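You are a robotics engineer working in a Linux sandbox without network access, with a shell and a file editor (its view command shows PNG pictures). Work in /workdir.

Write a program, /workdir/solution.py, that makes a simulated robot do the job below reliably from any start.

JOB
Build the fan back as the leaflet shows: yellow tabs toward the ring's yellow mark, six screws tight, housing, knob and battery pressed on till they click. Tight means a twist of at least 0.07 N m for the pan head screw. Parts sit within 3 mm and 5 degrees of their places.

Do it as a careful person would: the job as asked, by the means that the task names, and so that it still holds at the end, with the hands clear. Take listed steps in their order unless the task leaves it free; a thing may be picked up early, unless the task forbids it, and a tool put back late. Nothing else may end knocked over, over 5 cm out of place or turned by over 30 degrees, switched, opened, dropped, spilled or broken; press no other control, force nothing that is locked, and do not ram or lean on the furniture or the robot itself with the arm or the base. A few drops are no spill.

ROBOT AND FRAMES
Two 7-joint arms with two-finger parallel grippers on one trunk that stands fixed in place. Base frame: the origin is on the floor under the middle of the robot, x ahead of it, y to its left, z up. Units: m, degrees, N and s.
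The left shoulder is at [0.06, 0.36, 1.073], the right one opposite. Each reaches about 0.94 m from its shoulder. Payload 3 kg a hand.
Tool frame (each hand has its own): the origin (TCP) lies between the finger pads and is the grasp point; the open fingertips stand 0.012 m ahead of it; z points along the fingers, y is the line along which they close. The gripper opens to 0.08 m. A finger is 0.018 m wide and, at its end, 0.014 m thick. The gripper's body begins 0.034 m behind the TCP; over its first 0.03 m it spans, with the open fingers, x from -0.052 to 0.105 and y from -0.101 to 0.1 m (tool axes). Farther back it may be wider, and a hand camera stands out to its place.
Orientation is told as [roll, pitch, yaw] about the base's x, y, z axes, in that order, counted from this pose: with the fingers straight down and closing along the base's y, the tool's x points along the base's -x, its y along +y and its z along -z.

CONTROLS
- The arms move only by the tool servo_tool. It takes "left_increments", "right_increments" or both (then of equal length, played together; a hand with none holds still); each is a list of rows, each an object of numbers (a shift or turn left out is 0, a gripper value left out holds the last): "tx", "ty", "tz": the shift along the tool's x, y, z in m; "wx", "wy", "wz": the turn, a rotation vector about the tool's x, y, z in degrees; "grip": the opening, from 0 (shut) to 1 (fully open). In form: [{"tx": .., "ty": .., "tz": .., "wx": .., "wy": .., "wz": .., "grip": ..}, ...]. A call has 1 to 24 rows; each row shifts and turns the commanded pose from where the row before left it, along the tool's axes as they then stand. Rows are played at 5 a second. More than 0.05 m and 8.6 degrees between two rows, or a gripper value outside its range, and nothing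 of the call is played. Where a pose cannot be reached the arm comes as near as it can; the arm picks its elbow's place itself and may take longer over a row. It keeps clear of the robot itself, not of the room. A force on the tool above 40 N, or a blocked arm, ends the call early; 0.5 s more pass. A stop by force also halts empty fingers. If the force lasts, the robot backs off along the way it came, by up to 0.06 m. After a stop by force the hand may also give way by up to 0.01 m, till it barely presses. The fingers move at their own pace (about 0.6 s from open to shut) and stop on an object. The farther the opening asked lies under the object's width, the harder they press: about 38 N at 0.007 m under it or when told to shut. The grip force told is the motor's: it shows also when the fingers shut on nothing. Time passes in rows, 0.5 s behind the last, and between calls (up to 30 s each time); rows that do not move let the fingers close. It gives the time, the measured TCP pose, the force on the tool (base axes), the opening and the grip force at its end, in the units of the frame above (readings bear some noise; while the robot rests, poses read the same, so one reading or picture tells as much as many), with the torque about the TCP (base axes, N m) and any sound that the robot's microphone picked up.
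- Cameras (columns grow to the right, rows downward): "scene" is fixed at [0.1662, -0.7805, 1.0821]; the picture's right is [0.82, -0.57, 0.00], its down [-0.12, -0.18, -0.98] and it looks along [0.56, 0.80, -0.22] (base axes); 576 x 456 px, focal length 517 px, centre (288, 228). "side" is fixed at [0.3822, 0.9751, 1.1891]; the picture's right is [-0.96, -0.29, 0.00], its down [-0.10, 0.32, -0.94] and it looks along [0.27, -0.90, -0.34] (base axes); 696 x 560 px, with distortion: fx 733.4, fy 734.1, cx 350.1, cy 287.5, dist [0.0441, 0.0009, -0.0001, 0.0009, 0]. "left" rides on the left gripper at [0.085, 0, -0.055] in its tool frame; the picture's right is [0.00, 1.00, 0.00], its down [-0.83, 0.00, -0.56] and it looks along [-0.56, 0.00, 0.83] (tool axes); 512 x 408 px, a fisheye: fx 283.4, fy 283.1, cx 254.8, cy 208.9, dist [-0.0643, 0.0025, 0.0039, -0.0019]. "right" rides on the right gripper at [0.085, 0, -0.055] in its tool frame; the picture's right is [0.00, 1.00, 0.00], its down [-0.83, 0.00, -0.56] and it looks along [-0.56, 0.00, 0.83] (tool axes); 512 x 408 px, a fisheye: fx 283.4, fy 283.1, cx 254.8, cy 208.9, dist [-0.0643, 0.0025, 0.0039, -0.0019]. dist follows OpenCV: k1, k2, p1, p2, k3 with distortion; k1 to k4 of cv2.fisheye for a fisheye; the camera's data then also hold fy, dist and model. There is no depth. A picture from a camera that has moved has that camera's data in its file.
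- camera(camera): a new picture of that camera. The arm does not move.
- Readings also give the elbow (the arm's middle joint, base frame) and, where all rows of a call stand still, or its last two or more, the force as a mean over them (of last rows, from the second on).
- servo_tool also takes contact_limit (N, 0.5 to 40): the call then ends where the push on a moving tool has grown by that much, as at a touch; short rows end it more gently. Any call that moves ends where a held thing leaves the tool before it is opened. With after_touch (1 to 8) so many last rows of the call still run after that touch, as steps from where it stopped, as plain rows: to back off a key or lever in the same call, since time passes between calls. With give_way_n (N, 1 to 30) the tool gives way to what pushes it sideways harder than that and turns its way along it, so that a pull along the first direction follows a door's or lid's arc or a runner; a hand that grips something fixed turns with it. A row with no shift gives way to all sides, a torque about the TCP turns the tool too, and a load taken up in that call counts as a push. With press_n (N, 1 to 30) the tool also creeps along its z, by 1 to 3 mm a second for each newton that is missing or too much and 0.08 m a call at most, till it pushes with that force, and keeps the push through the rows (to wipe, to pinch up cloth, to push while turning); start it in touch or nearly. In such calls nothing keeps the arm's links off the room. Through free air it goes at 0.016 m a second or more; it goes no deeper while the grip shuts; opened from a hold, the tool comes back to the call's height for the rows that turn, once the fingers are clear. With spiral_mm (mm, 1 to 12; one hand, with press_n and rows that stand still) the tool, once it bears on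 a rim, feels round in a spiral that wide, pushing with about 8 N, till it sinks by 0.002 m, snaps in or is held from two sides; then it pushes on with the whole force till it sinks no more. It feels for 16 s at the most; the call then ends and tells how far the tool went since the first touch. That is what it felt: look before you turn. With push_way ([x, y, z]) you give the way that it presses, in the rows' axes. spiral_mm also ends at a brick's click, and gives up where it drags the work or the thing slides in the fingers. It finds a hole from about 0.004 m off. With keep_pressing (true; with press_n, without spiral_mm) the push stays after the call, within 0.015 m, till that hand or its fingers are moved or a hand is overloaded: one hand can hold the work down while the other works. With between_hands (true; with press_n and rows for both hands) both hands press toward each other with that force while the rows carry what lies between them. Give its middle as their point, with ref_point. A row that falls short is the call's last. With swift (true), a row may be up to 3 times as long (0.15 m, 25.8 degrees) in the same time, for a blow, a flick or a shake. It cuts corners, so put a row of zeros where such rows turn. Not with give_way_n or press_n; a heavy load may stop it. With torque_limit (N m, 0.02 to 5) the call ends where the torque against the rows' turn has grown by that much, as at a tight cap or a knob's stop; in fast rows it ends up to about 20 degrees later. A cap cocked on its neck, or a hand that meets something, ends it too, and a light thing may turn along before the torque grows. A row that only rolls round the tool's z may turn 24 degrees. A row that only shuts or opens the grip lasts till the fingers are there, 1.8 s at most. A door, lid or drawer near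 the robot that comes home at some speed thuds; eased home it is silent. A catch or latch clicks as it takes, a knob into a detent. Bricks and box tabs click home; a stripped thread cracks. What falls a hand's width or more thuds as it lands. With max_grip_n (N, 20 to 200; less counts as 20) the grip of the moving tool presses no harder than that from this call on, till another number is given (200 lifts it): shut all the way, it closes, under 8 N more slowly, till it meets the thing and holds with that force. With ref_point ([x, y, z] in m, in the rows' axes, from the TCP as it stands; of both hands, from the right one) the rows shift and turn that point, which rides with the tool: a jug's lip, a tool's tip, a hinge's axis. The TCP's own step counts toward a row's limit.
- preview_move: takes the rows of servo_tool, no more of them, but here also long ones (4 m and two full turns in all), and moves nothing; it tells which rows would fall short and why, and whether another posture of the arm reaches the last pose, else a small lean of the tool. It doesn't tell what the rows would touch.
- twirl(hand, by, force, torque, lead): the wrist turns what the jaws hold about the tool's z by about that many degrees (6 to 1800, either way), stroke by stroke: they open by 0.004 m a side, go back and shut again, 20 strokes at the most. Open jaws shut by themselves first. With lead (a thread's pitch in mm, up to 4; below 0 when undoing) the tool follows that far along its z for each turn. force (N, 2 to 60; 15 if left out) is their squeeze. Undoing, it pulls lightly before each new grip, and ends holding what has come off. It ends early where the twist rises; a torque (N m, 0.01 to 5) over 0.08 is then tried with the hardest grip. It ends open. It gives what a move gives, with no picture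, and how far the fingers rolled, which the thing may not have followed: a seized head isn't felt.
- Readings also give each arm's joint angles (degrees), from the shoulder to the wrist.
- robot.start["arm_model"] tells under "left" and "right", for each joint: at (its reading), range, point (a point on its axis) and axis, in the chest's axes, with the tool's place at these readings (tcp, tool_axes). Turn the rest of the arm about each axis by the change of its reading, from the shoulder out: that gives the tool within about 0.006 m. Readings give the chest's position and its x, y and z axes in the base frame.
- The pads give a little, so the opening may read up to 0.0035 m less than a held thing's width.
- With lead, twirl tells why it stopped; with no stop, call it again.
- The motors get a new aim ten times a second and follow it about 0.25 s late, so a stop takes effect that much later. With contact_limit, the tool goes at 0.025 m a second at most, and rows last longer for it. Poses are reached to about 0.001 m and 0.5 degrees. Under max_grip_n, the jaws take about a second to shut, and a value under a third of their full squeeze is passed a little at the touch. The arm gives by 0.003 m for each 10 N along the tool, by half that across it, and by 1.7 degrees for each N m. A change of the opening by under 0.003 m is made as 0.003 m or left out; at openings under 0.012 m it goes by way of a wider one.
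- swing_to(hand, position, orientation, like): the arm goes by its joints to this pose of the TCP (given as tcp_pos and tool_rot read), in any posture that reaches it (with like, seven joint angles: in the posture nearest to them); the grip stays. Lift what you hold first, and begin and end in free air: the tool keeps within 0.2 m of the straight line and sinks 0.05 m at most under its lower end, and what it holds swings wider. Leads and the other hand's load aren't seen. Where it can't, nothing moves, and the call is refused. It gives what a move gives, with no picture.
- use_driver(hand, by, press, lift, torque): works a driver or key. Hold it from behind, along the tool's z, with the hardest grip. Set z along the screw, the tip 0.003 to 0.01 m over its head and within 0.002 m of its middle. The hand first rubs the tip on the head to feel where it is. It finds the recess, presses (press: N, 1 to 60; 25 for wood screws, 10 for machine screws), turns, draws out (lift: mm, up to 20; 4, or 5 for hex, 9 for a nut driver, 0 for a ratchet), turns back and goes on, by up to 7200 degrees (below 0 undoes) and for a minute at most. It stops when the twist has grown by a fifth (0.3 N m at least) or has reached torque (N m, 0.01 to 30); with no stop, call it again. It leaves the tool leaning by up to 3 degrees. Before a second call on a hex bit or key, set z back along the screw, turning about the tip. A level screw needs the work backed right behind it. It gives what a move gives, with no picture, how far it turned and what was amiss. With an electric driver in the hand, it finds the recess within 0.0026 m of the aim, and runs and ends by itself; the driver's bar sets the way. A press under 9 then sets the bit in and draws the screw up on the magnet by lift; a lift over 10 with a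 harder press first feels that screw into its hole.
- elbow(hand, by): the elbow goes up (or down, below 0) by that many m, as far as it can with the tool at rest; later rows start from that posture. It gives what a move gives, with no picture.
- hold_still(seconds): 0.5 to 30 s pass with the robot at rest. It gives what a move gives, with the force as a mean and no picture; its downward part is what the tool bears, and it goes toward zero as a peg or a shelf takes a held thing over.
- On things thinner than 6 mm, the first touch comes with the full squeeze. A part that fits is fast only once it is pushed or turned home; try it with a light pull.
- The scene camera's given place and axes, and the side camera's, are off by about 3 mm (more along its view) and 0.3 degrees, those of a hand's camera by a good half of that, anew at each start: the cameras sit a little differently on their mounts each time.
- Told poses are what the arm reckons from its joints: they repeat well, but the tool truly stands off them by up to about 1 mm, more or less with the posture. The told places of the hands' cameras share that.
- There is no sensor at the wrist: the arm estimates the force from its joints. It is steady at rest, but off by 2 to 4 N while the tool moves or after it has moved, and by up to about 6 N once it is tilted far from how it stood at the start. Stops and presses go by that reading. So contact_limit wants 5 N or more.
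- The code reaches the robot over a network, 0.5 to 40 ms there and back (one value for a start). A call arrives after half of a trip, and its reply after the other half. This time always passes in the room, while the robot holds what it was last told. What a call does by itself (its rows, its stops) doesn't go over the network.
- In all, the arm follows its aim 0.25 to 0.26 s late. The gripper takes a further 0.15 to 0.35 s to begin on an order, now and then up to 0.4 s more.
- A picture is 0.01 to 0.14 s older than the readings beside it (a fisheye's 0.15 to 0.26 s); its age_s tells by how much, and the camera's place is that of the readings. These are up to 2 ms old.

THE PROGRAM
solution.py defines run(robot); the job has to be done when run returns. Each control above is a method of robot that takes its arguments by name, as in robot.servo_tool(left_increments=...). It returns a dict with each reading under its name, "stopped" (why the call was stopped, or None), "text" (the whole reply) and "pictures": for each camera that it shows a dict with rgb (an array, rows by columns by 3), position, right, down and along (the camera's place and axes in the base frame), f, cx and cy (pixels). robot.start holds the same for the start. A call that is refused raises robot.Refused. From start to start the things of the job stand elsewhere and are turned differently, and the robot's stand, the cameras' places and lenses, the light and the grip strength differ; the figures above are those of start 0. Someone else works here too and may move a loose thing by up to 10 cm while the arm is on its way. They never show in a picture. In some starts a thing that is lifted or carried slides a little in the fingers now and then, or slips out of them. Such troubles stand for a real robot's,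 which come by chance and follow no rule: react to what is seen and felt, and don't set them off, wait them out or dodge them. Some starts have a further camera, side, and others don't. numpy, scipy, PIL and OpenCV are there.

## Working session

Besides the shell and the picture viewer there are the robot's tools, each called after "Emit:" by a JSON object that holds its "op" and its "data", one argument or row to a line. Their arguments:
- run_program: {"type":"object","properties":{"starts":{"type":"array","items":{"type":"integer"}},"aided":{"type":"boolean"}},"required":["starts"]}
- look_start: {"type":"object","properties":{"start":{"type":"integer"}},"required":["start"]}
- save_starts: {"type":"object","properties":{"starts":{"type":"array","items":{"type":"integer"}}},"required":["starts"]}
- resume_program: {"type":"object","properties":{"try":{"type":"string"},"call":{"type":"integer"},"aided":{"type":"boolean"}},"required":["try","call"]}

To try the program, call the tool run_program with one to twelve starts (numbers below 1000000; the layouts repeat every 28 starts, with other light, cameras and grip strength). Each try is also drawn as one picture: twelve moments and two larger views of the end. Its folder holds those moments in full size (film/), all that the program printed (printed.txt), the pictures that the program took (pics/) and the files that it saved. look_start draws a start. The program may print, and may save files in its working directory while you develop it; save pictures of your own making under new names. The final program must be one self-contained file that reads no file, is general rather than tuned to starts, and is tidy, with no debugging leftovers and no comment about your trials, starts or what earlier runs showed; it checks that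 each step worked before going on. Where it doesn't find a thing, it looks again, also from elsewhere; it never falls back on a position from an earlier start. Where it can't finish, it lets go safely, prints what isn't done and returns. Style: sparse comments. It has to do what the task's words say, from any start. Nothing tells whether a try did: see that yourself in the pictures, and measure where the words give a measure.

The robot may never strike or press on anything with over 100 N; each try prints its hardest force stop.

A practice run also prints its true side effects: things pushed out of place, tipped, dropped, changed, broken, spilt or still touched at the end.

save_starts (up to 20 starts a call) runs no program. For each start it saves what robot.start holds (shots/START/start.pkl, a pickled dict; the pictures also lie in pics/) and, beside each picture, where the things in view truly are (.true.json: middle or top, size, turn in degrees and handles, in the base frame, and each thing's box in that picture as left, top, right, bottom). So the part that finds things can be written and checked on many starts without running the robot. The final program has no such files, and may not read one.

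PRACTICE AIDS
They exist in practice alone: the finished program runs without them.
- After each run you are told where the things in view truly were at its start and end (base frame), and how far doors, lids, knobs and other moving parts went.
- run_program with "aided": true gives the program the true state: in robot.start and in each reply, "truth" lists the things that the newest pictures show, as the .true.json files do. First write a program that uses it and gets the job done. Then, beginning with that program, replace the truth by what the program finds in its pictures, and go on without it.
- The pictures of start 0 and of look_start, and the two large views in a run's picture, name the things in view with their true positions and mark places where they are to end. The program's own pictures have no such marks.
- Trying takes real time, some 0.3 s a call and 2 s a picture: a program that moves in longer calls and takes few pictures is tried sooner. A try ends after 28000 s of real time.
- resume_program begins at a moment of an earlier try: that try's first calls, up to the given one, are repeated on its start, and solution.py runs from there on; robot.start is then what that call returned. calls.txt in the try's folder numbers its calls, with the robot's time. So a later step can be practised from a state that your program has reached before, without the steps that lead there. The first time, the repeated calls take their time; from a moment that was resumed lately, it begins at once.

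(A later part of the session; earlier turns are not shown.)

```bash
cd /workdir && cat prog/e_work.py
```

```text
PARTS = ('guard', 'housing', 'battery', 'handle', 'knob')
PARKING = {'left': pose((0.32, 0.58, 1.15), tool_axes(0)), 'right': pose((0.32, -0.58, 1.15), tool_axes(0))}

# Rounds of pictures: the hand, its camera's x and y from the middle of the search, the tool's yaw and pitch.
RING_SEARCH = [
    [('left', -0.08, 0.2, 0, 10), ('right', -0.08, -0.2, 0, 10), ('right', 0.05, -0.1, 90, 25)],
    [('right', -0.15, -0.4, 0, 15), ('right', 0.2, -0.3, 120, 25), ('left', -0.15, 0.4, 0, 15), ('left', 0.2, 0.2, -120, 25)],
]
PART_SEARCH = [
    [('left', -0.05, 0.3, 0, 20), ('left', 0.1, 0.4, -110, 20), ('right', -0.2, -0.4, 0, 15), ('right', -0.2, -0.1, 0, 15),
     ('right', 0, -0.45, 80, 15), ('right', 0, -0.15, 90, 25), ('right', 0.15, -0.05, 180, 30),
     ('right', 0.15, -0.25, 170, 30)],
    [('right', 0.2, -0.5, 130, 25), ('right', 0.02, -0.32, 180, 30), ('right', -0.15, -0.25, 90, 30),
     ('right', -0.1, -0.52, 45, 25), ('right', -0.05, 0, 0, 30), ('left', -0.2, 0.15, 0, 25), ('left', 0.15, 0.2, -170, 30)],
]


class Workplace:
    """What is where, and how the hands get about."""

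    def __init__(self, robot):
        self.link = Link(robot)
        self.hands = {side: Hand(self.link, side) for side in PARKING}
        self.hand = self.hands['right']
        self.things, self.screws = {}, []
        self.floor = self.foreign = None
        self.random = np.random.default_rng(0)

    def __getitem__(self, name):
        return self.things[name]

    def all_but(self, *these):
        return [thing for thing in (*self.things.values(), *self.screws) if not any(map(thing.rides_on, these))]

    def load(self):
        return next((thing for thing in self.all_but() if thing.carrier is self.hand), None)

    def loose_screws(self):
        return [screw for screw in self.screws if screw.carrier is None]

    def loose_parts(self):
        return [self[name] for name in PARTS if self[name].carrier is None]

    # Moving

    def use(self, hand):
        for other in self.hands.values():
            if other is not hand:
                self.park(other)
        self.hand = hand

    def nearest_hand(self, thing):
        """Calls on the hand that is nearest to the thing, and tells an easy pose for it there."""
        self.use(min(self.hands.values(), key=lambda hand: length(hand.chain.shoulder - thing.place)))
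        return pose(thing.place, tool_axes(self.hand.chain.bearing(thing.pose), -15))

    def park(self, hand):
        if apart(hand.aim, PARKING[hand.side]) > 0.02:
            self.hand = hand
            self.travel(PARKING[hand.side])

    def travel(self, goal):
        hand, others = self.hand, self.all_but(self.hand)
        points = [apply(inverse(hand.pose) @ thing.pose, shape_points(thing.kind))
                  for thing in self.all_but() if thing not in others]
        points = np.vstack([HAND_POINTS, finger_points(hand.width), *points])
        route = Relief(others, BENCH + 0.037).route(hand, goal, points)
        note('route', route, goal)
        try:
            hand.follow(route[0][0])
            for tool, joints in route[1:]:
                hand.swing(tool, joints)
            hand.follow(goal, pace=0.018)
        except Setback as setback:
            hand.misses += [goal] * ('left the tool' not in str(setback))
            raise

    def descend(self, tool, points=((0, 0, 0.012),)):
        """Brings the hand over the pose and then carefully down to it."""
        hand = self.hand
        if length((tool - hand.aim)[:2, 3]) < 0.006 and angle_between(tool, hand.aim) < 4:
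            hand.follow(at_height(tool, hand.aim[2, 3]))
        else:
            self.travel(shifted(tool, UP * 0.05))
        for gap, pace, force in ((0.012, 0.005, 11), (0, 0.003, 9)):
            if hand.probe(tool[2, 3] + gap, pace, force):
                hand.misses.append(tool)
                raise Setback('the hand met something on its way down')
            hand.settle(points)

    # Looking

    def overlook(self, centre, side, x, y, yaw, pitch):
        self.use(self.hands[side])
        tool = pose((centre[0] + x, centre[1] + y, BENCH + 0.37), tool_axes(yaw, pitch)) @ pose(-LENS[:3, 3])
        outward = (tool[:3, 3] - self.hand.chain.shoulder) * (1, 1, 0)
        tools = np.array([shifted(tool, outward * (0.55 / length(outward) - 1) * t) for t in np.linspace(0, 1, 20)])
        self.travel(tools[self.hand.chain.solve(tools, spare=8)[1].argmax()])
        self.hand.open_wide()
        return self.hand.picture()

    def look(self, point, near, height=0.14):
        """A picture of the point from that height, with the hand turned as in `near` if that gives a clear view."""
        hand, load = self.hand, self.load()
        axes = [near[:3, :3]]
        if load is None or load.kind == 'screw':
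            axes += [tool_axes(yaw, pitch) for yaw in range(0, 360, 30) for pitch in (-30, -15, 0, 25)]
        tools = np.array([pose(near[:3, 3], turned) for turned in axes])
        eyes = apply(tools, LENS[:3, 3])
        tools[:, 2, 3] += np.maximum(point[2] + height - eyes[:, 2], 0.035 if load else 0.05)
        extra = np.repeat((0, 0.05, 0.11, 0.18), len(tools))
        tools, relief = shifted(np.tile(tools, (4, 1, 1)), np.outer(extra, UP)), Relief(self.all_but(hand))
        sight = point + (apply(tools, LENS[:3, 3]) - point)[:, None] * np.linspace(0.06, 0.9, 30)[:, None]
        costs = np.minimum(relief.rate(hand, tools, hand.width if load else 0.08), 40) / 2 + angle_between(tools, near) / 45
        self.travel(tools[np.argmin(costs + 8 * (relief.gaps(sight)[1] < 0) + 50 * extra)])
        if load is None:
            hand.open_wide()
        return hand.picture()

    def observe(self, thing, near):
        """Looks at a thing and corrects its pose; tells whether it is still about where it was."""
        corners = apply(thing.pose, shape_points(thing.kind))
        view = self.look(np.append(corners.mean(0)[:2], corners[:, 2].max()), near, 0.13 + radius_of(thing.solids) * 0.6)
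        return self.update(thing, view)

    def update(self, thing, view):
        """Corrects a thing's pose from the view; tells whether it was seen."""
        others = [other for other in self.all_but() if other is not thing]
        if thing.carrier is self.hand:
            x, y = thing.pose[:3, :2].T
            motions = [(*x * .005, 0, 0, 0), (*y * .003, 0, 0, 0), (0, 0, 0, *y * 4), (0, 0, 0, *x)]
            frame, score = fit(thing.solids, thing.pose, [view], motions, pivot=inverse(thing.local)[:3, 3])
            seen = score > 0.42
            note('update', thing, view, frame, score, others)
            if apart(frame, thing.pose) < 0.011:
                return seen
        elif thing.kind == 'screw':
            support = self.support_of(thing)
            if support is self['block']:
                self.update(support, view)
            frame, score = fit_screw(view, apply(thing.pose, (0, 0, 0.012)), support,
                                     [other for other in others if other is not support], attitude('screw', thing.pose))
            seen = score > 0.7
            if seen:
                thing.carrier = self['block'] if attitude('screw', frame) == 'standing screw' else None
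        else:
            frame, score = fit(thing.solids, thing.pose, [view], sliding(0.005, 4 * (thing.kind != 'knob')), others)
            seen = score > 0.42
            if seen and thing.kind == 'battery' and thing.carrier is None and label_is_reversed(view, frame):
                frame = frame @ flat((0, 0, 0), 180)
        note('update', thing, view, frame, score, others)
        if seen:
            thing.put(frame, thing.carrier)
        return seen

    def supports(self):
        """What a screw may lie on; None is the mat."""
        return [None, self['block'], *[self['guard']] * (self['guard'].carrier is self['jig']), self['jig'], self['stand']]

    def support_of(self, screw):
        return min(self.supports(), key=lambda support: abs(top_of(support) + 0.004 - apply(screw.pose, (0, 0, 0.013))[2]))

    def locate(self, name, views, centre, half, floor=BENCH):
        if name not in self.things:
            frame = find(name, views, centre, half, floor, self.all_but())
            if frame is not None:
                self.things[name] = Thing(name, frame)
        return name in self.things

    def find_ring(self):
        views = []
        for side, hand in self.hands.items():
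            self.hand = hand
            hand.lift(max(BENCH + 0.33 - hand.aim[2, 3], 0))
            hand.open_wide()
            hand.lens_shift = hand.lens_shift + lens_shift(hand.picture())
            views.append(hand.picture())
        for stops in RING_SEARCH:
            views += [self.overlook((0.62, 0.05), *stop) for stop in stops]
            if self.locate('ring', views, (0.62, 0.05), (0.45, 0.5), BENCH + 0.012):
                self.sight_ring()
                self.things['jig'] = Thing('jig', at_height(self['ring'].pose, BENCH))
                return
        raise Setback('the ring is not to be seen')

    def sight_ring(self):
        self.update(self['ring'], self.overlook(self['ring'].place, 'left', -0.05, 0, 0, 10))

    def survey(self):
        """Finds anew everything that lies loose, and the first time also what stands fixed."""
        if 'jig' not in self.things:
            self.find_ring()
        self.things = {name: thing for name, thing in self.things.items() if name not in PARTS or thing.carrier}
        self.screws = [screw for screw in self.screws if screw.carrier]
        middle, views = self['jig'].place[:2], []
        left, right, whole = (middle + (0, 0.3), (0.35, 0.4)), (middle - (0, 0.3), (0.35, 0.35)), (middle, (0.35, 0.7))
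        for number, stops in enumerate(PART_SEARCH):
            views += [self.overlook(middle, *stop) for stop in stops]
            if 'stand' not in self.things and self.locate('full stand', views, *(whole if number else right)):
                frame = self.things.pop('full stand').pose
                self.things.update(stand=Thing('stand', frame), driver=Thing('driver', frame @ DRIVER_SEAT))
            missing = [name for name in ('block', *PARTS) if not self.locate(
                name, views, *(whole if number else left if name == 'guard' else right))]
            missing += ['stand'] * ('stand' not in self.things)
            if not missing:
                self.map_floor(views)
                missing = self.find_screws(views, *whole)
            if not missing:
                return
        raise Setback(f'not to be seen: {", ".join(missing)}')

    def map_floor(self, views):
        if self.floor is None:
            self.floor = plane_points(self['jig'].place, (0.45, 0.7), 0.005, BENCH)
            self.foreign = off_mat(views, self.floor, self.all_but())
            wedges = backdrop(self.floor, self.foreign, self['jig'].place[0] + 0.16)
            self.things['backdrop'] = Thing('backdrop', np.eye(4), wedges)

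    def find_screws(self, views, centre, half):
        found = []
        for support in self.supports():
            others = [thing for thing in self.all_but() if thing is not support]
            region = (centre, half) if support is None else (support.place, (radius_of(support.solids),) * 2)
            if len(self.screws) + sum(score > 0.85 for _, score in found) < 6:
                found += [max((fit_screw(view, spot, support, others) for view in best_views(views, spot)),
                              key=lambda result: result[1], default=(None, 0))
                          for spot in screw_spots(views, *region, support, others)[:9]]
        found.sort(key=lambda result: -result[1])
        note('screws', found)
        for frame, score in found:
            if score > 0.6 and len(self.screws) < 6:
                screw = Thing('screw', frame)
                screw.put(frame, self['block'] if attitude('screw', frame) == 'standing screw' else None)
                sure = score > 0.87 and self.support_of(screw) is not self['guard']
                with suppress(NoRoom):
                    if (sure or self.observe(screw, self.nearest_hand(screw))) and all(
                            length(apply(screw.pose - other.pose, (0, 0, 0.012))) > 0.005 for other in self.screws):
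                        self.screws.append(screw)
        return ['a screw'] * (len(self.screws) < 6)

    # Choosing grasps

    def plan(self, starts, goals, choices, relief):
        """For each start the cheapest way to take the thing from there to one of the goals."""
        best = [NO_PLAN] * len(starts)
        for hand in self.hands.values() if choices else ():
            leaving = relief.rate_grasps(hand, goals, choices, placing=True)
            usable = np.flatnonzero(np.isfinite(leaving.min(0)))
            if len(usable):
                costs = relief.rate_grasps(hand, starts, [choices[k] for k in usable])
                costs += [leaving[:, k].min() + choices[k].cost + 0.6 * (hand is not self.hand) for k in usable]
                for number, k in enumerate(costs.argmin(1)):
                    if costs[number, k] < best[number].cost:
                        best[number] = Plan(costs[number, k], hand, choices[usable[k]], goals[leaving[:, usable[k]].argmin()])
        return best

    def free_places(self, thing, relief):
        """For each of some free spots on the mat, the nearest and roomiest first, the poses the thing can rest in."""
        x, y = np.moveaxis(relief.cells(self.floor), -1, 0)
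        room = ndimage.distance_transform_edt(relief.layers[0][x, y] < BENCH + 0.001) * 0.005
        room[ndimage.distance_transform_edt(~self.foreign) * 0.005 < max(radius_of(thing.solids), 0.035)] = 0
        costs = length(self.floor - (thing.place + self['block'].place) / 2) - 2.5 * np.minimum(room, 0.09)
        costs[room < radius_of(thing.solids) * 0.8 + 0.02] = np.inf
        for _ in range(30):
            if np.isfinite(costs.min()):
                spot = self.floor.reshape(-1, 3)[costs.argmin()]
                costs[length(self.floor - spot) < 0.04] = np.inf
                places = any_yaw(lying_screw(spot) if thing.kind == 'screw' else pose(spot), 30)
                places = places[relief.gaps(apply(places, shape_points(thing.kind)))[2] > -0.001]
                if len(places):
                    yield places

    def direct(self, thing, goals):
        choices = GRASPS[attitude(thing.kind, thing.pose)]
        return self.plan(thing.pose[None], goals, choices, Relief(self.all_but(thing)))[0]

    def takings(self, thing, others):
        """The best few ways to take the thing in order to shift it. In a tight spot they are bred from near misses."""
        kind, relief, plans = attitude(thing.kind, thing.pose), Relief(others), [NO_PLAN]
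        for hand in sorted(self.hands.values(), key=lambda hand: length(hand.chain.shoulder - thing.place)):
            throws = self.random.uniform(-1, 1, (500, 10))
            for survivors in (0, 150, 100, 70, 50, 30, 15, 15):
                drawn = [(grasp, dice) for dice in throws if (grasp := rough_grasp(kind, dice))]
                tools, _, _, openings, risks = map(np.array, zip(*(grasp for grasp, _ in drawn)))
                costs = relief.rate(hand, thing.pose @ tools, openings) + risks
                plans += [Plan(cost, hand, grasp, None) for cost, (grasp, _) in zip(costs, drawn)]
                plans = sorted(plans, key=lambda plan: plan.cost)[:8]
                if plans[0].cost < 2.5:
                    return plans
                costs = np.minimum(costs, 8 + risks + relief.misfit(hand, thing.pose @ tools, openings))
                parents = [drawn[k][1] for k in costs.argsort()[:survivors] if costs[k] < np.inf]
                if parents:
                    throws = self.random.normal(self.random.choice(parents, 1500), 0.08 + survivors / 1200).clip(-1, 1)
                elif survivors:
                    break
                else:
                    throws = self.random.uniform(-1, 1, (5000, 10))
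        return plans

    def blockers(self, thing):
        """The loose things that are in the way of a much easier grasp on the thing."""
        loose = [other for other in self.loose_parts() + self.loose_screws() if other is not thing]
        hemmed_in = self.takings(thing, self.all_but(thing))[0]
        freed = self.takings(thing, self.all_but(thing, *loose))[0] if hemmed_in.cost > 3.5 else hemmed_in
        if freed.cost + 2 >= hemmed_in.cost:
            return []
        costs = [Relief(others).rate(freed.hand, thing.pose[None] @ freed.grasp.before, freed.grasp.opening)[0]
                 for others in [[]] + [[other] for other in loose]]
        return [other for other, cost in zip(loose, costs[1:]) if cost > costs[0] + 1]

    def detour(self, thing, goals=None, later=()):
        """A plan to lay the thing where it can be taken again, for one of the goals and with the later things there."""
        now, then = Relief(self.all_but(thing)), Relief([*self.all_but(thing), *later])
        takings = [plan for plan in self.takings(thing, self.all_but(thing)) if plan.cost < np.inf]
        best = NO_PLAN
        for number, places in enumerate(self.free_places(thing, then) if takings else ()):
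            choices = GRASPS[attitude(thing.kind, places[0])]
            onward = [leg.cost for leg in self.plan(places, places if goals is None else goals, choices, then)]
            if thing.kind == 'screw':
                onward += ndimage.uniform_filter1d(np.minimum(onward, 7), 3, mode='wrap')
            for k in np.argsort(onward)[:3]:
                if onward[k] < best.cost:
                    leg = self.plan(thing.pose[None], places[k:k + 1], [plan.grasp for plan in takings], now)[0]
                    if leg.cost + onward[k] + number / 20 < best.cost:
                        best = leg._replace(cost=leg.cost + onward[k] + number / 20)
            if best.cost < takings[0].cost + 1.5 + number / 4:
                break
        return best
```

```bash
cd /workdir && cat prog/c_arm.py prog/z_dev.py; cat lg
```

```text
class Chain:
    """The kinematics of one arm, for many poses at once."""

    def __init__(self, model, chest):
        self.at, self.limits = np.array(model['at']), np.array(model['range']) + (1.0, -1.0)
        self.limits[3, 0] = 34
        self.axes = np.array(model['axis']) @ chest[:3, :3].T
        self.axes /= length(self.axes)[:, None]
        self.points = apply(chest, model['point'])
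        self.tool = chest @ pose(model['tcp'], Rotation.from_matrix(np.array(model['tool_axes']).T).as_matrix())
        self.shoulder = self.points[1]
        self.base_sense, self.roll_sense = np.sign(self.axes[0, 2]), -np.sign(self.axes[6] @ self.tool[:3, 2])

    def bearing(self, tools):
        offset = tools[..., :3, 3] - self.shoulder
        return np.degrees(np.arctan2(offset[..., 1], offset[..., 0]))

    def forward(self, joints):
        frame = np.tile(np.eye(4), (len(joints), 1, 1))
        axes, points = [], []
        for axis, point, angle in zip(self.axes, self.points, (joints - self.at).T):
            axes.append(frame[:, :3, :3] @ axis)
            points.append(apply(frame, point))
            step = np.tile(np.eye(4), (len(joints), 1, 1))
            step[:, :3, :3] = turn(np.outer(angle, axis))
            step[:, :3, 3] = point - step[:, :3, :3] @ point
            frame = frame @ step
        return frame @ self.tool, np.stack(axes, 1), np.stack(points, 1)

    def solve(self, tools, spare=3, near=None):
        """Joint angles, near the given ones or else with the elbow on top, and whether they reach the poses."""
        low, high = self.limits[:, 0] + spare, self.limits[:, 1] - spare
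        bearing, middle = self.bearing(tools), self.limits[6].mean()
        joints = np.tile([0.0, 20.0, 0.0, 100.0, 0.0, 60.0, 0.0], (len(tools), 1))
        joints[:, 0] = bearing * self.base_sense
        joints[:, 6] = middle + wrap((tool_angles(tools)[:, 2] - bearing) * self.roll_sense - middle)
        if near is not None:
            joints[:] = near
        free = np.tile([1.0, 1, near is not None, 1, 1, 1, 1], (len(tools), 1))
        for count in range(28):
            reached, axes, points = self.forward(joints)
            twist = Rotation.from_matrix(tools[:, :3, :3] @ np.swapaxes(reached[:, :3, :3], 1, 2)).as_rotvec()
            error = np.hstack([tools[:, :3, 3] - reached[:, :3, 3], twist * 0.3])
            if length(error).max() < 1e-4:
                break
            rates = np.concatenate([np.cross(axes, reached[:, None, :3, 3] - points), axes * 0.3], 2) * free[..., None]
            gram = np.swapaxes(rates, 1, 2) @ rates + np.eye(6) * (2e-5 + 0.05 * length(error) ** 2)[:, None, None]
            step = np.degrees((rates @ np.linalg.solve(gram, error[..., None]))[..., 0])
            wanted = joints + step / np.maximum(1, np.abs(step).max(1) / 25)[:, None]
            joints = np.clip(wanted, low, high)
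            if count >= 10:
                free = ((joints > low) & (joints < high)).astype(float)
        return joints, (length(error) < 5e-4) & (np.abs(joints[:, 2]) < 40)

    def strain(self, joints):
        room = np.minimum(joints - self.limits[:, 0], self.limits[:, 1] - joints)
        return np.sum(np.maximum(1 - room / (16, 16, 16, 26, 16, 16, 16), 0) ** 2, 1) * 2.5 + (joints[:, 2] / 30) ** 2

    def underside(self, joints):
        """Points under the wrist and the forearm."""
        _, axes, points = self.forward(joints)
        wrist, elbow, across = points[:, 5], points[:, 3], axes[:, 5]
        centres = np.stack([wrist + (elbow - wrist) * along + across * side
                            for along in (0, .15, .3, .5, .7) for side in (-.075, 0, .075)], 1)
        ball = np.array([v / length(v) for v in np.array(list(product((-1, 0, 1), (-1, 0, 1), (-1, 0)))) if v.any()])
        return (centres[:, :, None] + ball * 0.056).reshape(len(joints), -1, 3)


class Hand:
    """One arm with its gripper. `aim` is the pose that it was last told to take."""

    def __init__(self, link, side):
        self.link, self.side = link, side
        start = link.reply
        self.chain = Chain(start['arm_model'][side], pose(start['chest position'], np.array(start['chest axes']).T))
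        self.aim = self.pose
        self.lens_shift, self.grasp, self.misses = np.zeros(3), None, []

    def reading(self, name):
        return np.array(self.link.reply[f'{self.side}_{name}'], float)

    @property
    def pose(self):
        roll, pitch, yaw = self.reading('tool_rot')
        return pose(self.reading('tcp_pos'), tool_axes(yaw, pitch, roll))

    @property
    def width(self):
        return float(self.reading('width'))

    @staticmethod
    def rows(start, end, pace=0.045):
        spin = Rotation.from_matrix(start[:3, :3].T @ end[:3, :3]).as_rotvec(degrees=True)
        count = int(max(1, np.ceil(apart(start, end) / pace), np.ceil(length(spin) / 8.4)))
        shifts = [(end - start)[:3, 3] / count @ start[:3, :3] @ turn(spin * i / count) for i in range(count)]
        return [dict(zip(('tx', 'ty', 'tz', 'wx', 'wy', 'wz'), map(float, [*shift, *spin / count]))) for shift in shifts]

    def play(self, rows, **options):
        for first in range(0, len(rows), 24):
            reply = self.link.call('servo_tool', **{f'{self.side}_increments': rows[first:first + 24]}, **options)
            why = reply['stopped'] or ''
            if 'out of reach' in reply['text']:
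                self.aim = self.pose
                raise Setback(f'the {self.side} arm fell short')
            if 'left the tool' in why or 'blocked' in why or why and not options:
                self.aim = self.pose
                raise Setback(why)
            if why:
                break
        return reply

    def follow(self, *poses, pace=0.03):
        rows = [row for start, end in pairwise((self.aim, *poses)) if not np.allclose(start, end)
                for row in self.rows(start, end, pace)]
        self.aim = poses[-1]
        if rows:
            self.play(rows)

    def swing(self, tool, joints):
        """Goes by short strides, since the robot may choose a way of its own for a long one."""
        start = self.reading('joint angles')
        postures = np.linspace(start, joints, int(np.abs(joints - start).max() / 35) + 2)[1:]
        for aim, posture in zip([*self.chain.forward(postures)[0][:-1], tool], postures):
            note('swinging', posture)
            try:
                reply = self.link.call('swing_to', hand=self.side, position=aim[:3, 3].tolist(),
                                       orientation=tool_angles(aim).tolist(), like=posture.tolist())
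            except Refusal:
                note('refused')
                self.follow(aim)
                continue
            note('swung', aim, posture)
            self.aim = aim
            if reply['stopped'] or apart(self.pose, aim) > 0.01:
                self.aim = self.pose
                raise Setback(reply['stopped'] or f'the {self.side} arm fell short')

    def lift(self, by, pace=0.015):
        self.follow(shifted(self.aim, UP * by), pace=pace)

    def settle(self, points):
        """Corrects the hand until those points of the tool stand where they were told to."""
        for _ in range(3):
            if length(apply(self.aim, points) - apply(self.pose, points)).max() < 0.0007:
                break
            self.play([{key: 0.8 * value for key, value in row.items()} for row in self.rows(self.pose, self.aim)])

    def catch_up(self):
        self.aim = at_height(self.aim, self.pose[2, 3])

    def slide(self, end, pace, force):
        """Goes gently to the pose; tells whether something stopped the hand first."""
        rows, self.aim = self.rows(self.aim, end, pace), end
        return self.play(rows, contact_limit=force)['stopped'] is not None

    def probe(self, height, pace=0.003, force=6):
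        """Goes down or up until the TCP is at that height; tells whether something stopped it first."""
        touched = self.slide(at_height(self.aim, height), pace, force)
        if touched:
            self.catch_up()
        return touched

    def press(self, force, rows=5, **options):
        reply = self.play([{'tz': 0.0}] * rows, press_n=force, push_way=(-self.aim[2, :3]).tolist(), **options)
        if reply['stopped']:
            self.aim = self.pose
        self.catch_up()
        return reply

    def grip(self, opening):
        self.play([{'grip': float(np.clip(opening / 0.08, 0, 1))}])

    def open_wide(self):
        if self.width < 0.078:
            self.grip(0.08)

    def picture(self):
        self.play([{'tz': 0.0}])
        picture = self.link.call('camera', camera=self.side)['pictures'][self.side]
        return View(picture, self.width, self.lens_shift)


class Link:
    """The robot, and its newest readings."""

    def __init__(self, robot):
        self.robot, self.reply = robot, dict(robot.start)

    def call(self, name, **arguments):
        try:
            reply = getattr(self.robot, name)(**arguments)
        except self.robot.Refused as refusal:
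            raise Refusal(f'{name} was refused: {refusal}') from refusal
        self.reply.update(reply)
        return reply


import pickle, base64, zlib, sys, traceback, time
DEV = {'job': None, 'log': open('log.txt', 'w'), 'views': [], 'states': [], 'events': [], 'calls': 0, 'truth': {}}
NAMES = {'control housing': 'housing', 'domed wire guard': 'guard', 'electric cross screwdriver': 'driver', 'pan head screw': 'screw', 'ribbed speed knob': 'knob', 'short carry handle': 'handle', 'small battery': 'battery', 'rim ring': 'ring'}
MID = {'housing': .0165, 'guard': .037, 'driver': .153, 'screw': .009, 'knob': .0085, 'handle': .023, 'battery': .022, 'ring': .016}
def mm(v): return (np.asarray(v) * 1000).round(1).tolist()
def log(*a):
    print('%d %.0f' % (DEV['calls'], DEV['job'].link.reply['clock']), *a, file=DEV['log'], flush=True)
def err(thing, frame=None):
    frame = thing.pose if frame is None else frame; T = DEV['job'].link.reply.get('truth', [])
    if thing.kind == 'driver':
        return ['tiperr %s ax %s' % (mm(np.array(t['pivot']) - frame[:3, 3]), t['axis'][:2] + [t['now']]) for t in T if t['name'].endswith('shaft')]
    c = apply(frame, (0, 0, MID.get(thing.kind, 0))); T = [t for t in T if NAMES.get(t['name']) == thing.kind]
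    if not T: return ''
    t = min(T, key=lambda t: length(t['centre'] - c))
    return 'err %s yaw %.1f tilt %s' % (mm(t['centre'] - c), 0 if thing.kind in ('screw', 'knob') else wrap(t.get('yaw', 0) - yaw_of(frame)), t.get('tilt'))
def state(J):
    ref = lambda c: None if c is None else c.side if isinstance(c, Hand) else c.kind
    return dict(things=[(t.kind, t.local, ref(t.carrier)) for t in J.all_but()], foreign=J.foreign, hand=J.hand.side,
                hands={k: (h.aim, h.lens_shift, tuple(h.grasp) if h.grasp else None) for k, h in J.hands.items()}, calls=DEV['calls'],
                sets={k: set(v) for k, v in vars(J).items() if isinstance(v, set)}, start={k: v for k, v in J.link.reply.items() if k != 'pictures'})
def restore(J, s):
    L = [Thing(k, l, [] if k == 'backdrop' else None) for k, l, _ in s['things']]
    J.things = {t.kind: t for t in L if t.kind != 'screw'}; J.screws = [t for t in L if t.kind == 'screw']
    for t, (_, _, c) in zip(L, s['things']): t.carrier = {**J.hands, **J.things}.get(c)
    J.floor = plane_points(J['jig'].place, (0.45, 0.7), 0.005, BENCH); J.foreign = s['foreign']
    J['backdrop'].solids = backdrop(J.floor, J.foreign, J['jig'].place[0] + 0.16)
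    J.in_doubt = False; J.hand = J.hands[s['hand']]; vars(J).update({k: set(v) for k, v in s['sets'].items()})
    for k, (a, l, g) in s['hands'].items(): h = J.hands[k]; h.aim, h.lens_shift, h.grasp = a, l, g and Grasp(*g)
def note(what, *a):
    J = DEV['job']; h = J.hand
    if what == 'step':
        log('STEP', *a); DEV['states'].append({**state(J), 'step': a})
        if a[0] == STOP: raise KeyboardInterrupt
    elif what == 'plan': log(' plan', attitude(a[0].kind, a[0].pose), mm(a[0].place), a[1].hand and a[1].hand.side, '%.1f' % a[1].cost, 'direct' if a[2] else 'detour', a[1].hand and tool_angles(a[0].pose @ a[1].grasp.before).round())
    elif what == 'update':
        log('  see', a[0].kind, 'v%d' % a[1].number, '%.2f' % a[3], *([] if a[2] is None else [mm(a[2][:3, 3] - a[0].place), '%.1f' % wrap(yaw_of(a[2]) - yaw_of(a[0].pose)), err(a[0], a[2])]), DEV.pop('fit', ''))
        DEV['events'].append(dict(what=what, index=(J.all_but() + [a[0]]).index(a[0]), view=a[1].number, frame=a[2], score=a[3], **state(J)))
    elif what == 'picture': DEV['events'].append(dict(what=a[0], view=a[1].number, **state(J))); log('  picture', a[0], a[1].number)
    elif what == 'gripped': log('  gripped w %.1f' % (h.width * 1000), 'z %.1f' % ((h.pose - a[0].pose @ a[1].before)[2, 3] * 1000), err(a[0], h.pose @ inverse(a[1].after)))
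    elif what in ('brought', 'sunk', 'felt', 'driven'):
        log('  ' + what, mm(a[0].place - a[1][:3, 3]), 'F', h.reading('contact_force').round().tolist(), h.reading('wrist_torque').round(2).tolist() if what == 'driven' else '', 'w %.1f' % (h.width * 1000), err(a[0]), tool_angles(h.pose).round() if what == 'brought' else '')
    elif what == 'swing': log('  handle swing %.2f' % a[2], '%.0f' % angle_between(a[1], a[0].pose), 'now tilt %.0f' % np.degrees(np.arccos(a[1][2, 2])), err(a[0], a[1]))
    elif what == 'swinging': DEV['swing'] = J.link.reply['clock'], np.abs(h.reading('joint angles') - a[0]).max()
    elif what == 'swung':
        t = J.link.reply['clock'] - DEV['swing'][0] - DEV['think']
        if t > 2.0 + DEV['swing'][1] / 40: log('  slow swing %.1f s for %.0f' % (t, DEV['swing'][1]))
        d = h.reading('joint angles') - a[1]
        if np.abs(d).max() > 6 or apart(h.pose, a[0]) > .003: log('  swung off', d.round(), mm(apart(h.pose, a[0])))
    elif what == 'route':
        if len(a[0]) > 2: log('  route via', len(a[0]) - 2)
    elif what == 'screws': log('  screws', [(round(float(s), 2), *([] if f is None else [attitude('screw', f)[0], *(apply(f, (0, 0, .009))[:2] * 1000).round().astype(int).tolist()])) for f, s in a[0]])
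    elif what == 'screw fit': DEV['fit'] = [float(x) for x in a[0]]
    else: log(' ', what, *[np.round(x, 1).tolist() if what == 'reach' else x for x in a])
_call, _picture, _init, _run, _print = Link.call, Hand.picture, Job.__init__, run, print
def call(self, name, **k):
    DEV['calls'] += 1; DEV['think'] = time.process_time() - DEV.get('cpu', 0); r = _call(self, name, **k); DEV['cpu'] = time.process_time()
    for t in r.get('truth', []): DEV['truth'][t['name']] = t
    x = [l for l in r['text'].split('\n') if 'heard' in l or 'reach' in l or 'stopped' in l and 'as much as was asked' not in l]
    if x: log('   !', ' / '.join(x).replace('; the commanded pose is now the measured one', '')[:170])
    return r
def picture(self):
    v = _picture(self); v.number = len(DEV['views'])
    DEV['views'].append(dict(pictures={self.side: self.link.reply['pictures'][self.side]}, opening=v.opening, shift=self.lens_shift, truth=self.link.reply.get('truth', [])))
    return v
def init(self, robot):
    s = RESUME and pickle.loads(zlib.decompress(base64.b64decode(RESUME)))
    if s: robot.start.update({**s['start'], **robot.start})
    _init(self, robot); DEV['job'] = self
    if s: restore(self, s); DEV['calls'] = s['calls']
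def print(*a, **k):
    if not k:
        log('PRINT', *a); P = DEV.setdefault('prints', []); P.append(a)
        if P[-3:] == [a] * 3 and 'left the tool' not in str(a) or len(P) > 14: _print(*a); raise KeyboardInterrupt
    _print(*a, **k)
Link.call, Hand.picture, Job.__init__ = call, picture, init
def run(robot):
    t = time.process_time()
    try: _run(robot)
    except KeyboardInterrupt: pass
    except Exception: print(traceback.format_exc()[-900:])
    log('END cpu %.0f' % (time.process_time() - t)); DEV['states'].append({**state(DEV['job']), 'step': ('end',)})
    pickle.dump({k: DEV[k] for k in ('states', 'events', 'truth')}, open('states.pkl', 'wb'))
    for v in DEV['views']:
        for p in v['pictures'].values(): p['rgb'] = cv2.imencode('.jpg', np.ascontiguousarray(p['rgb']), [1, 97, cv2.IMWRITE_JPEG_SAMPLING_FACTOR, cv2.IMWRITE_JPEG_SAMPLING_FACTOR_444])[1]
    pickle.dump(DEV['views'], open('views.pkl', 'wb'))
#!/bin/bash
# lg RUN [fromcall [tocall]]
awk -v a=${2:-0} -v b=${3:-99999} '$1>=a && $1<=b' /workdir/runs/$1/log.txt | grep -v "  find \|  spots\|  screws \|it sank and bears" | sed -E "s/\(the readings are from after the stop\)//; s/; the commanded pose is now the measured one//; s/yaw -?0.0 //; s/tilt 0 ?//; s/\['tiperr//; s/'\]//; s/^([0-9]+) [0-9]+ +/\1 /; s/\.0?([], ])/\1/g; s/, / /g; s/ +/ /g; s/-0([] ])/0\1/g; s/\[ /[/g; s/([[ -])0\./\1./g" | cut -c1-170
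```

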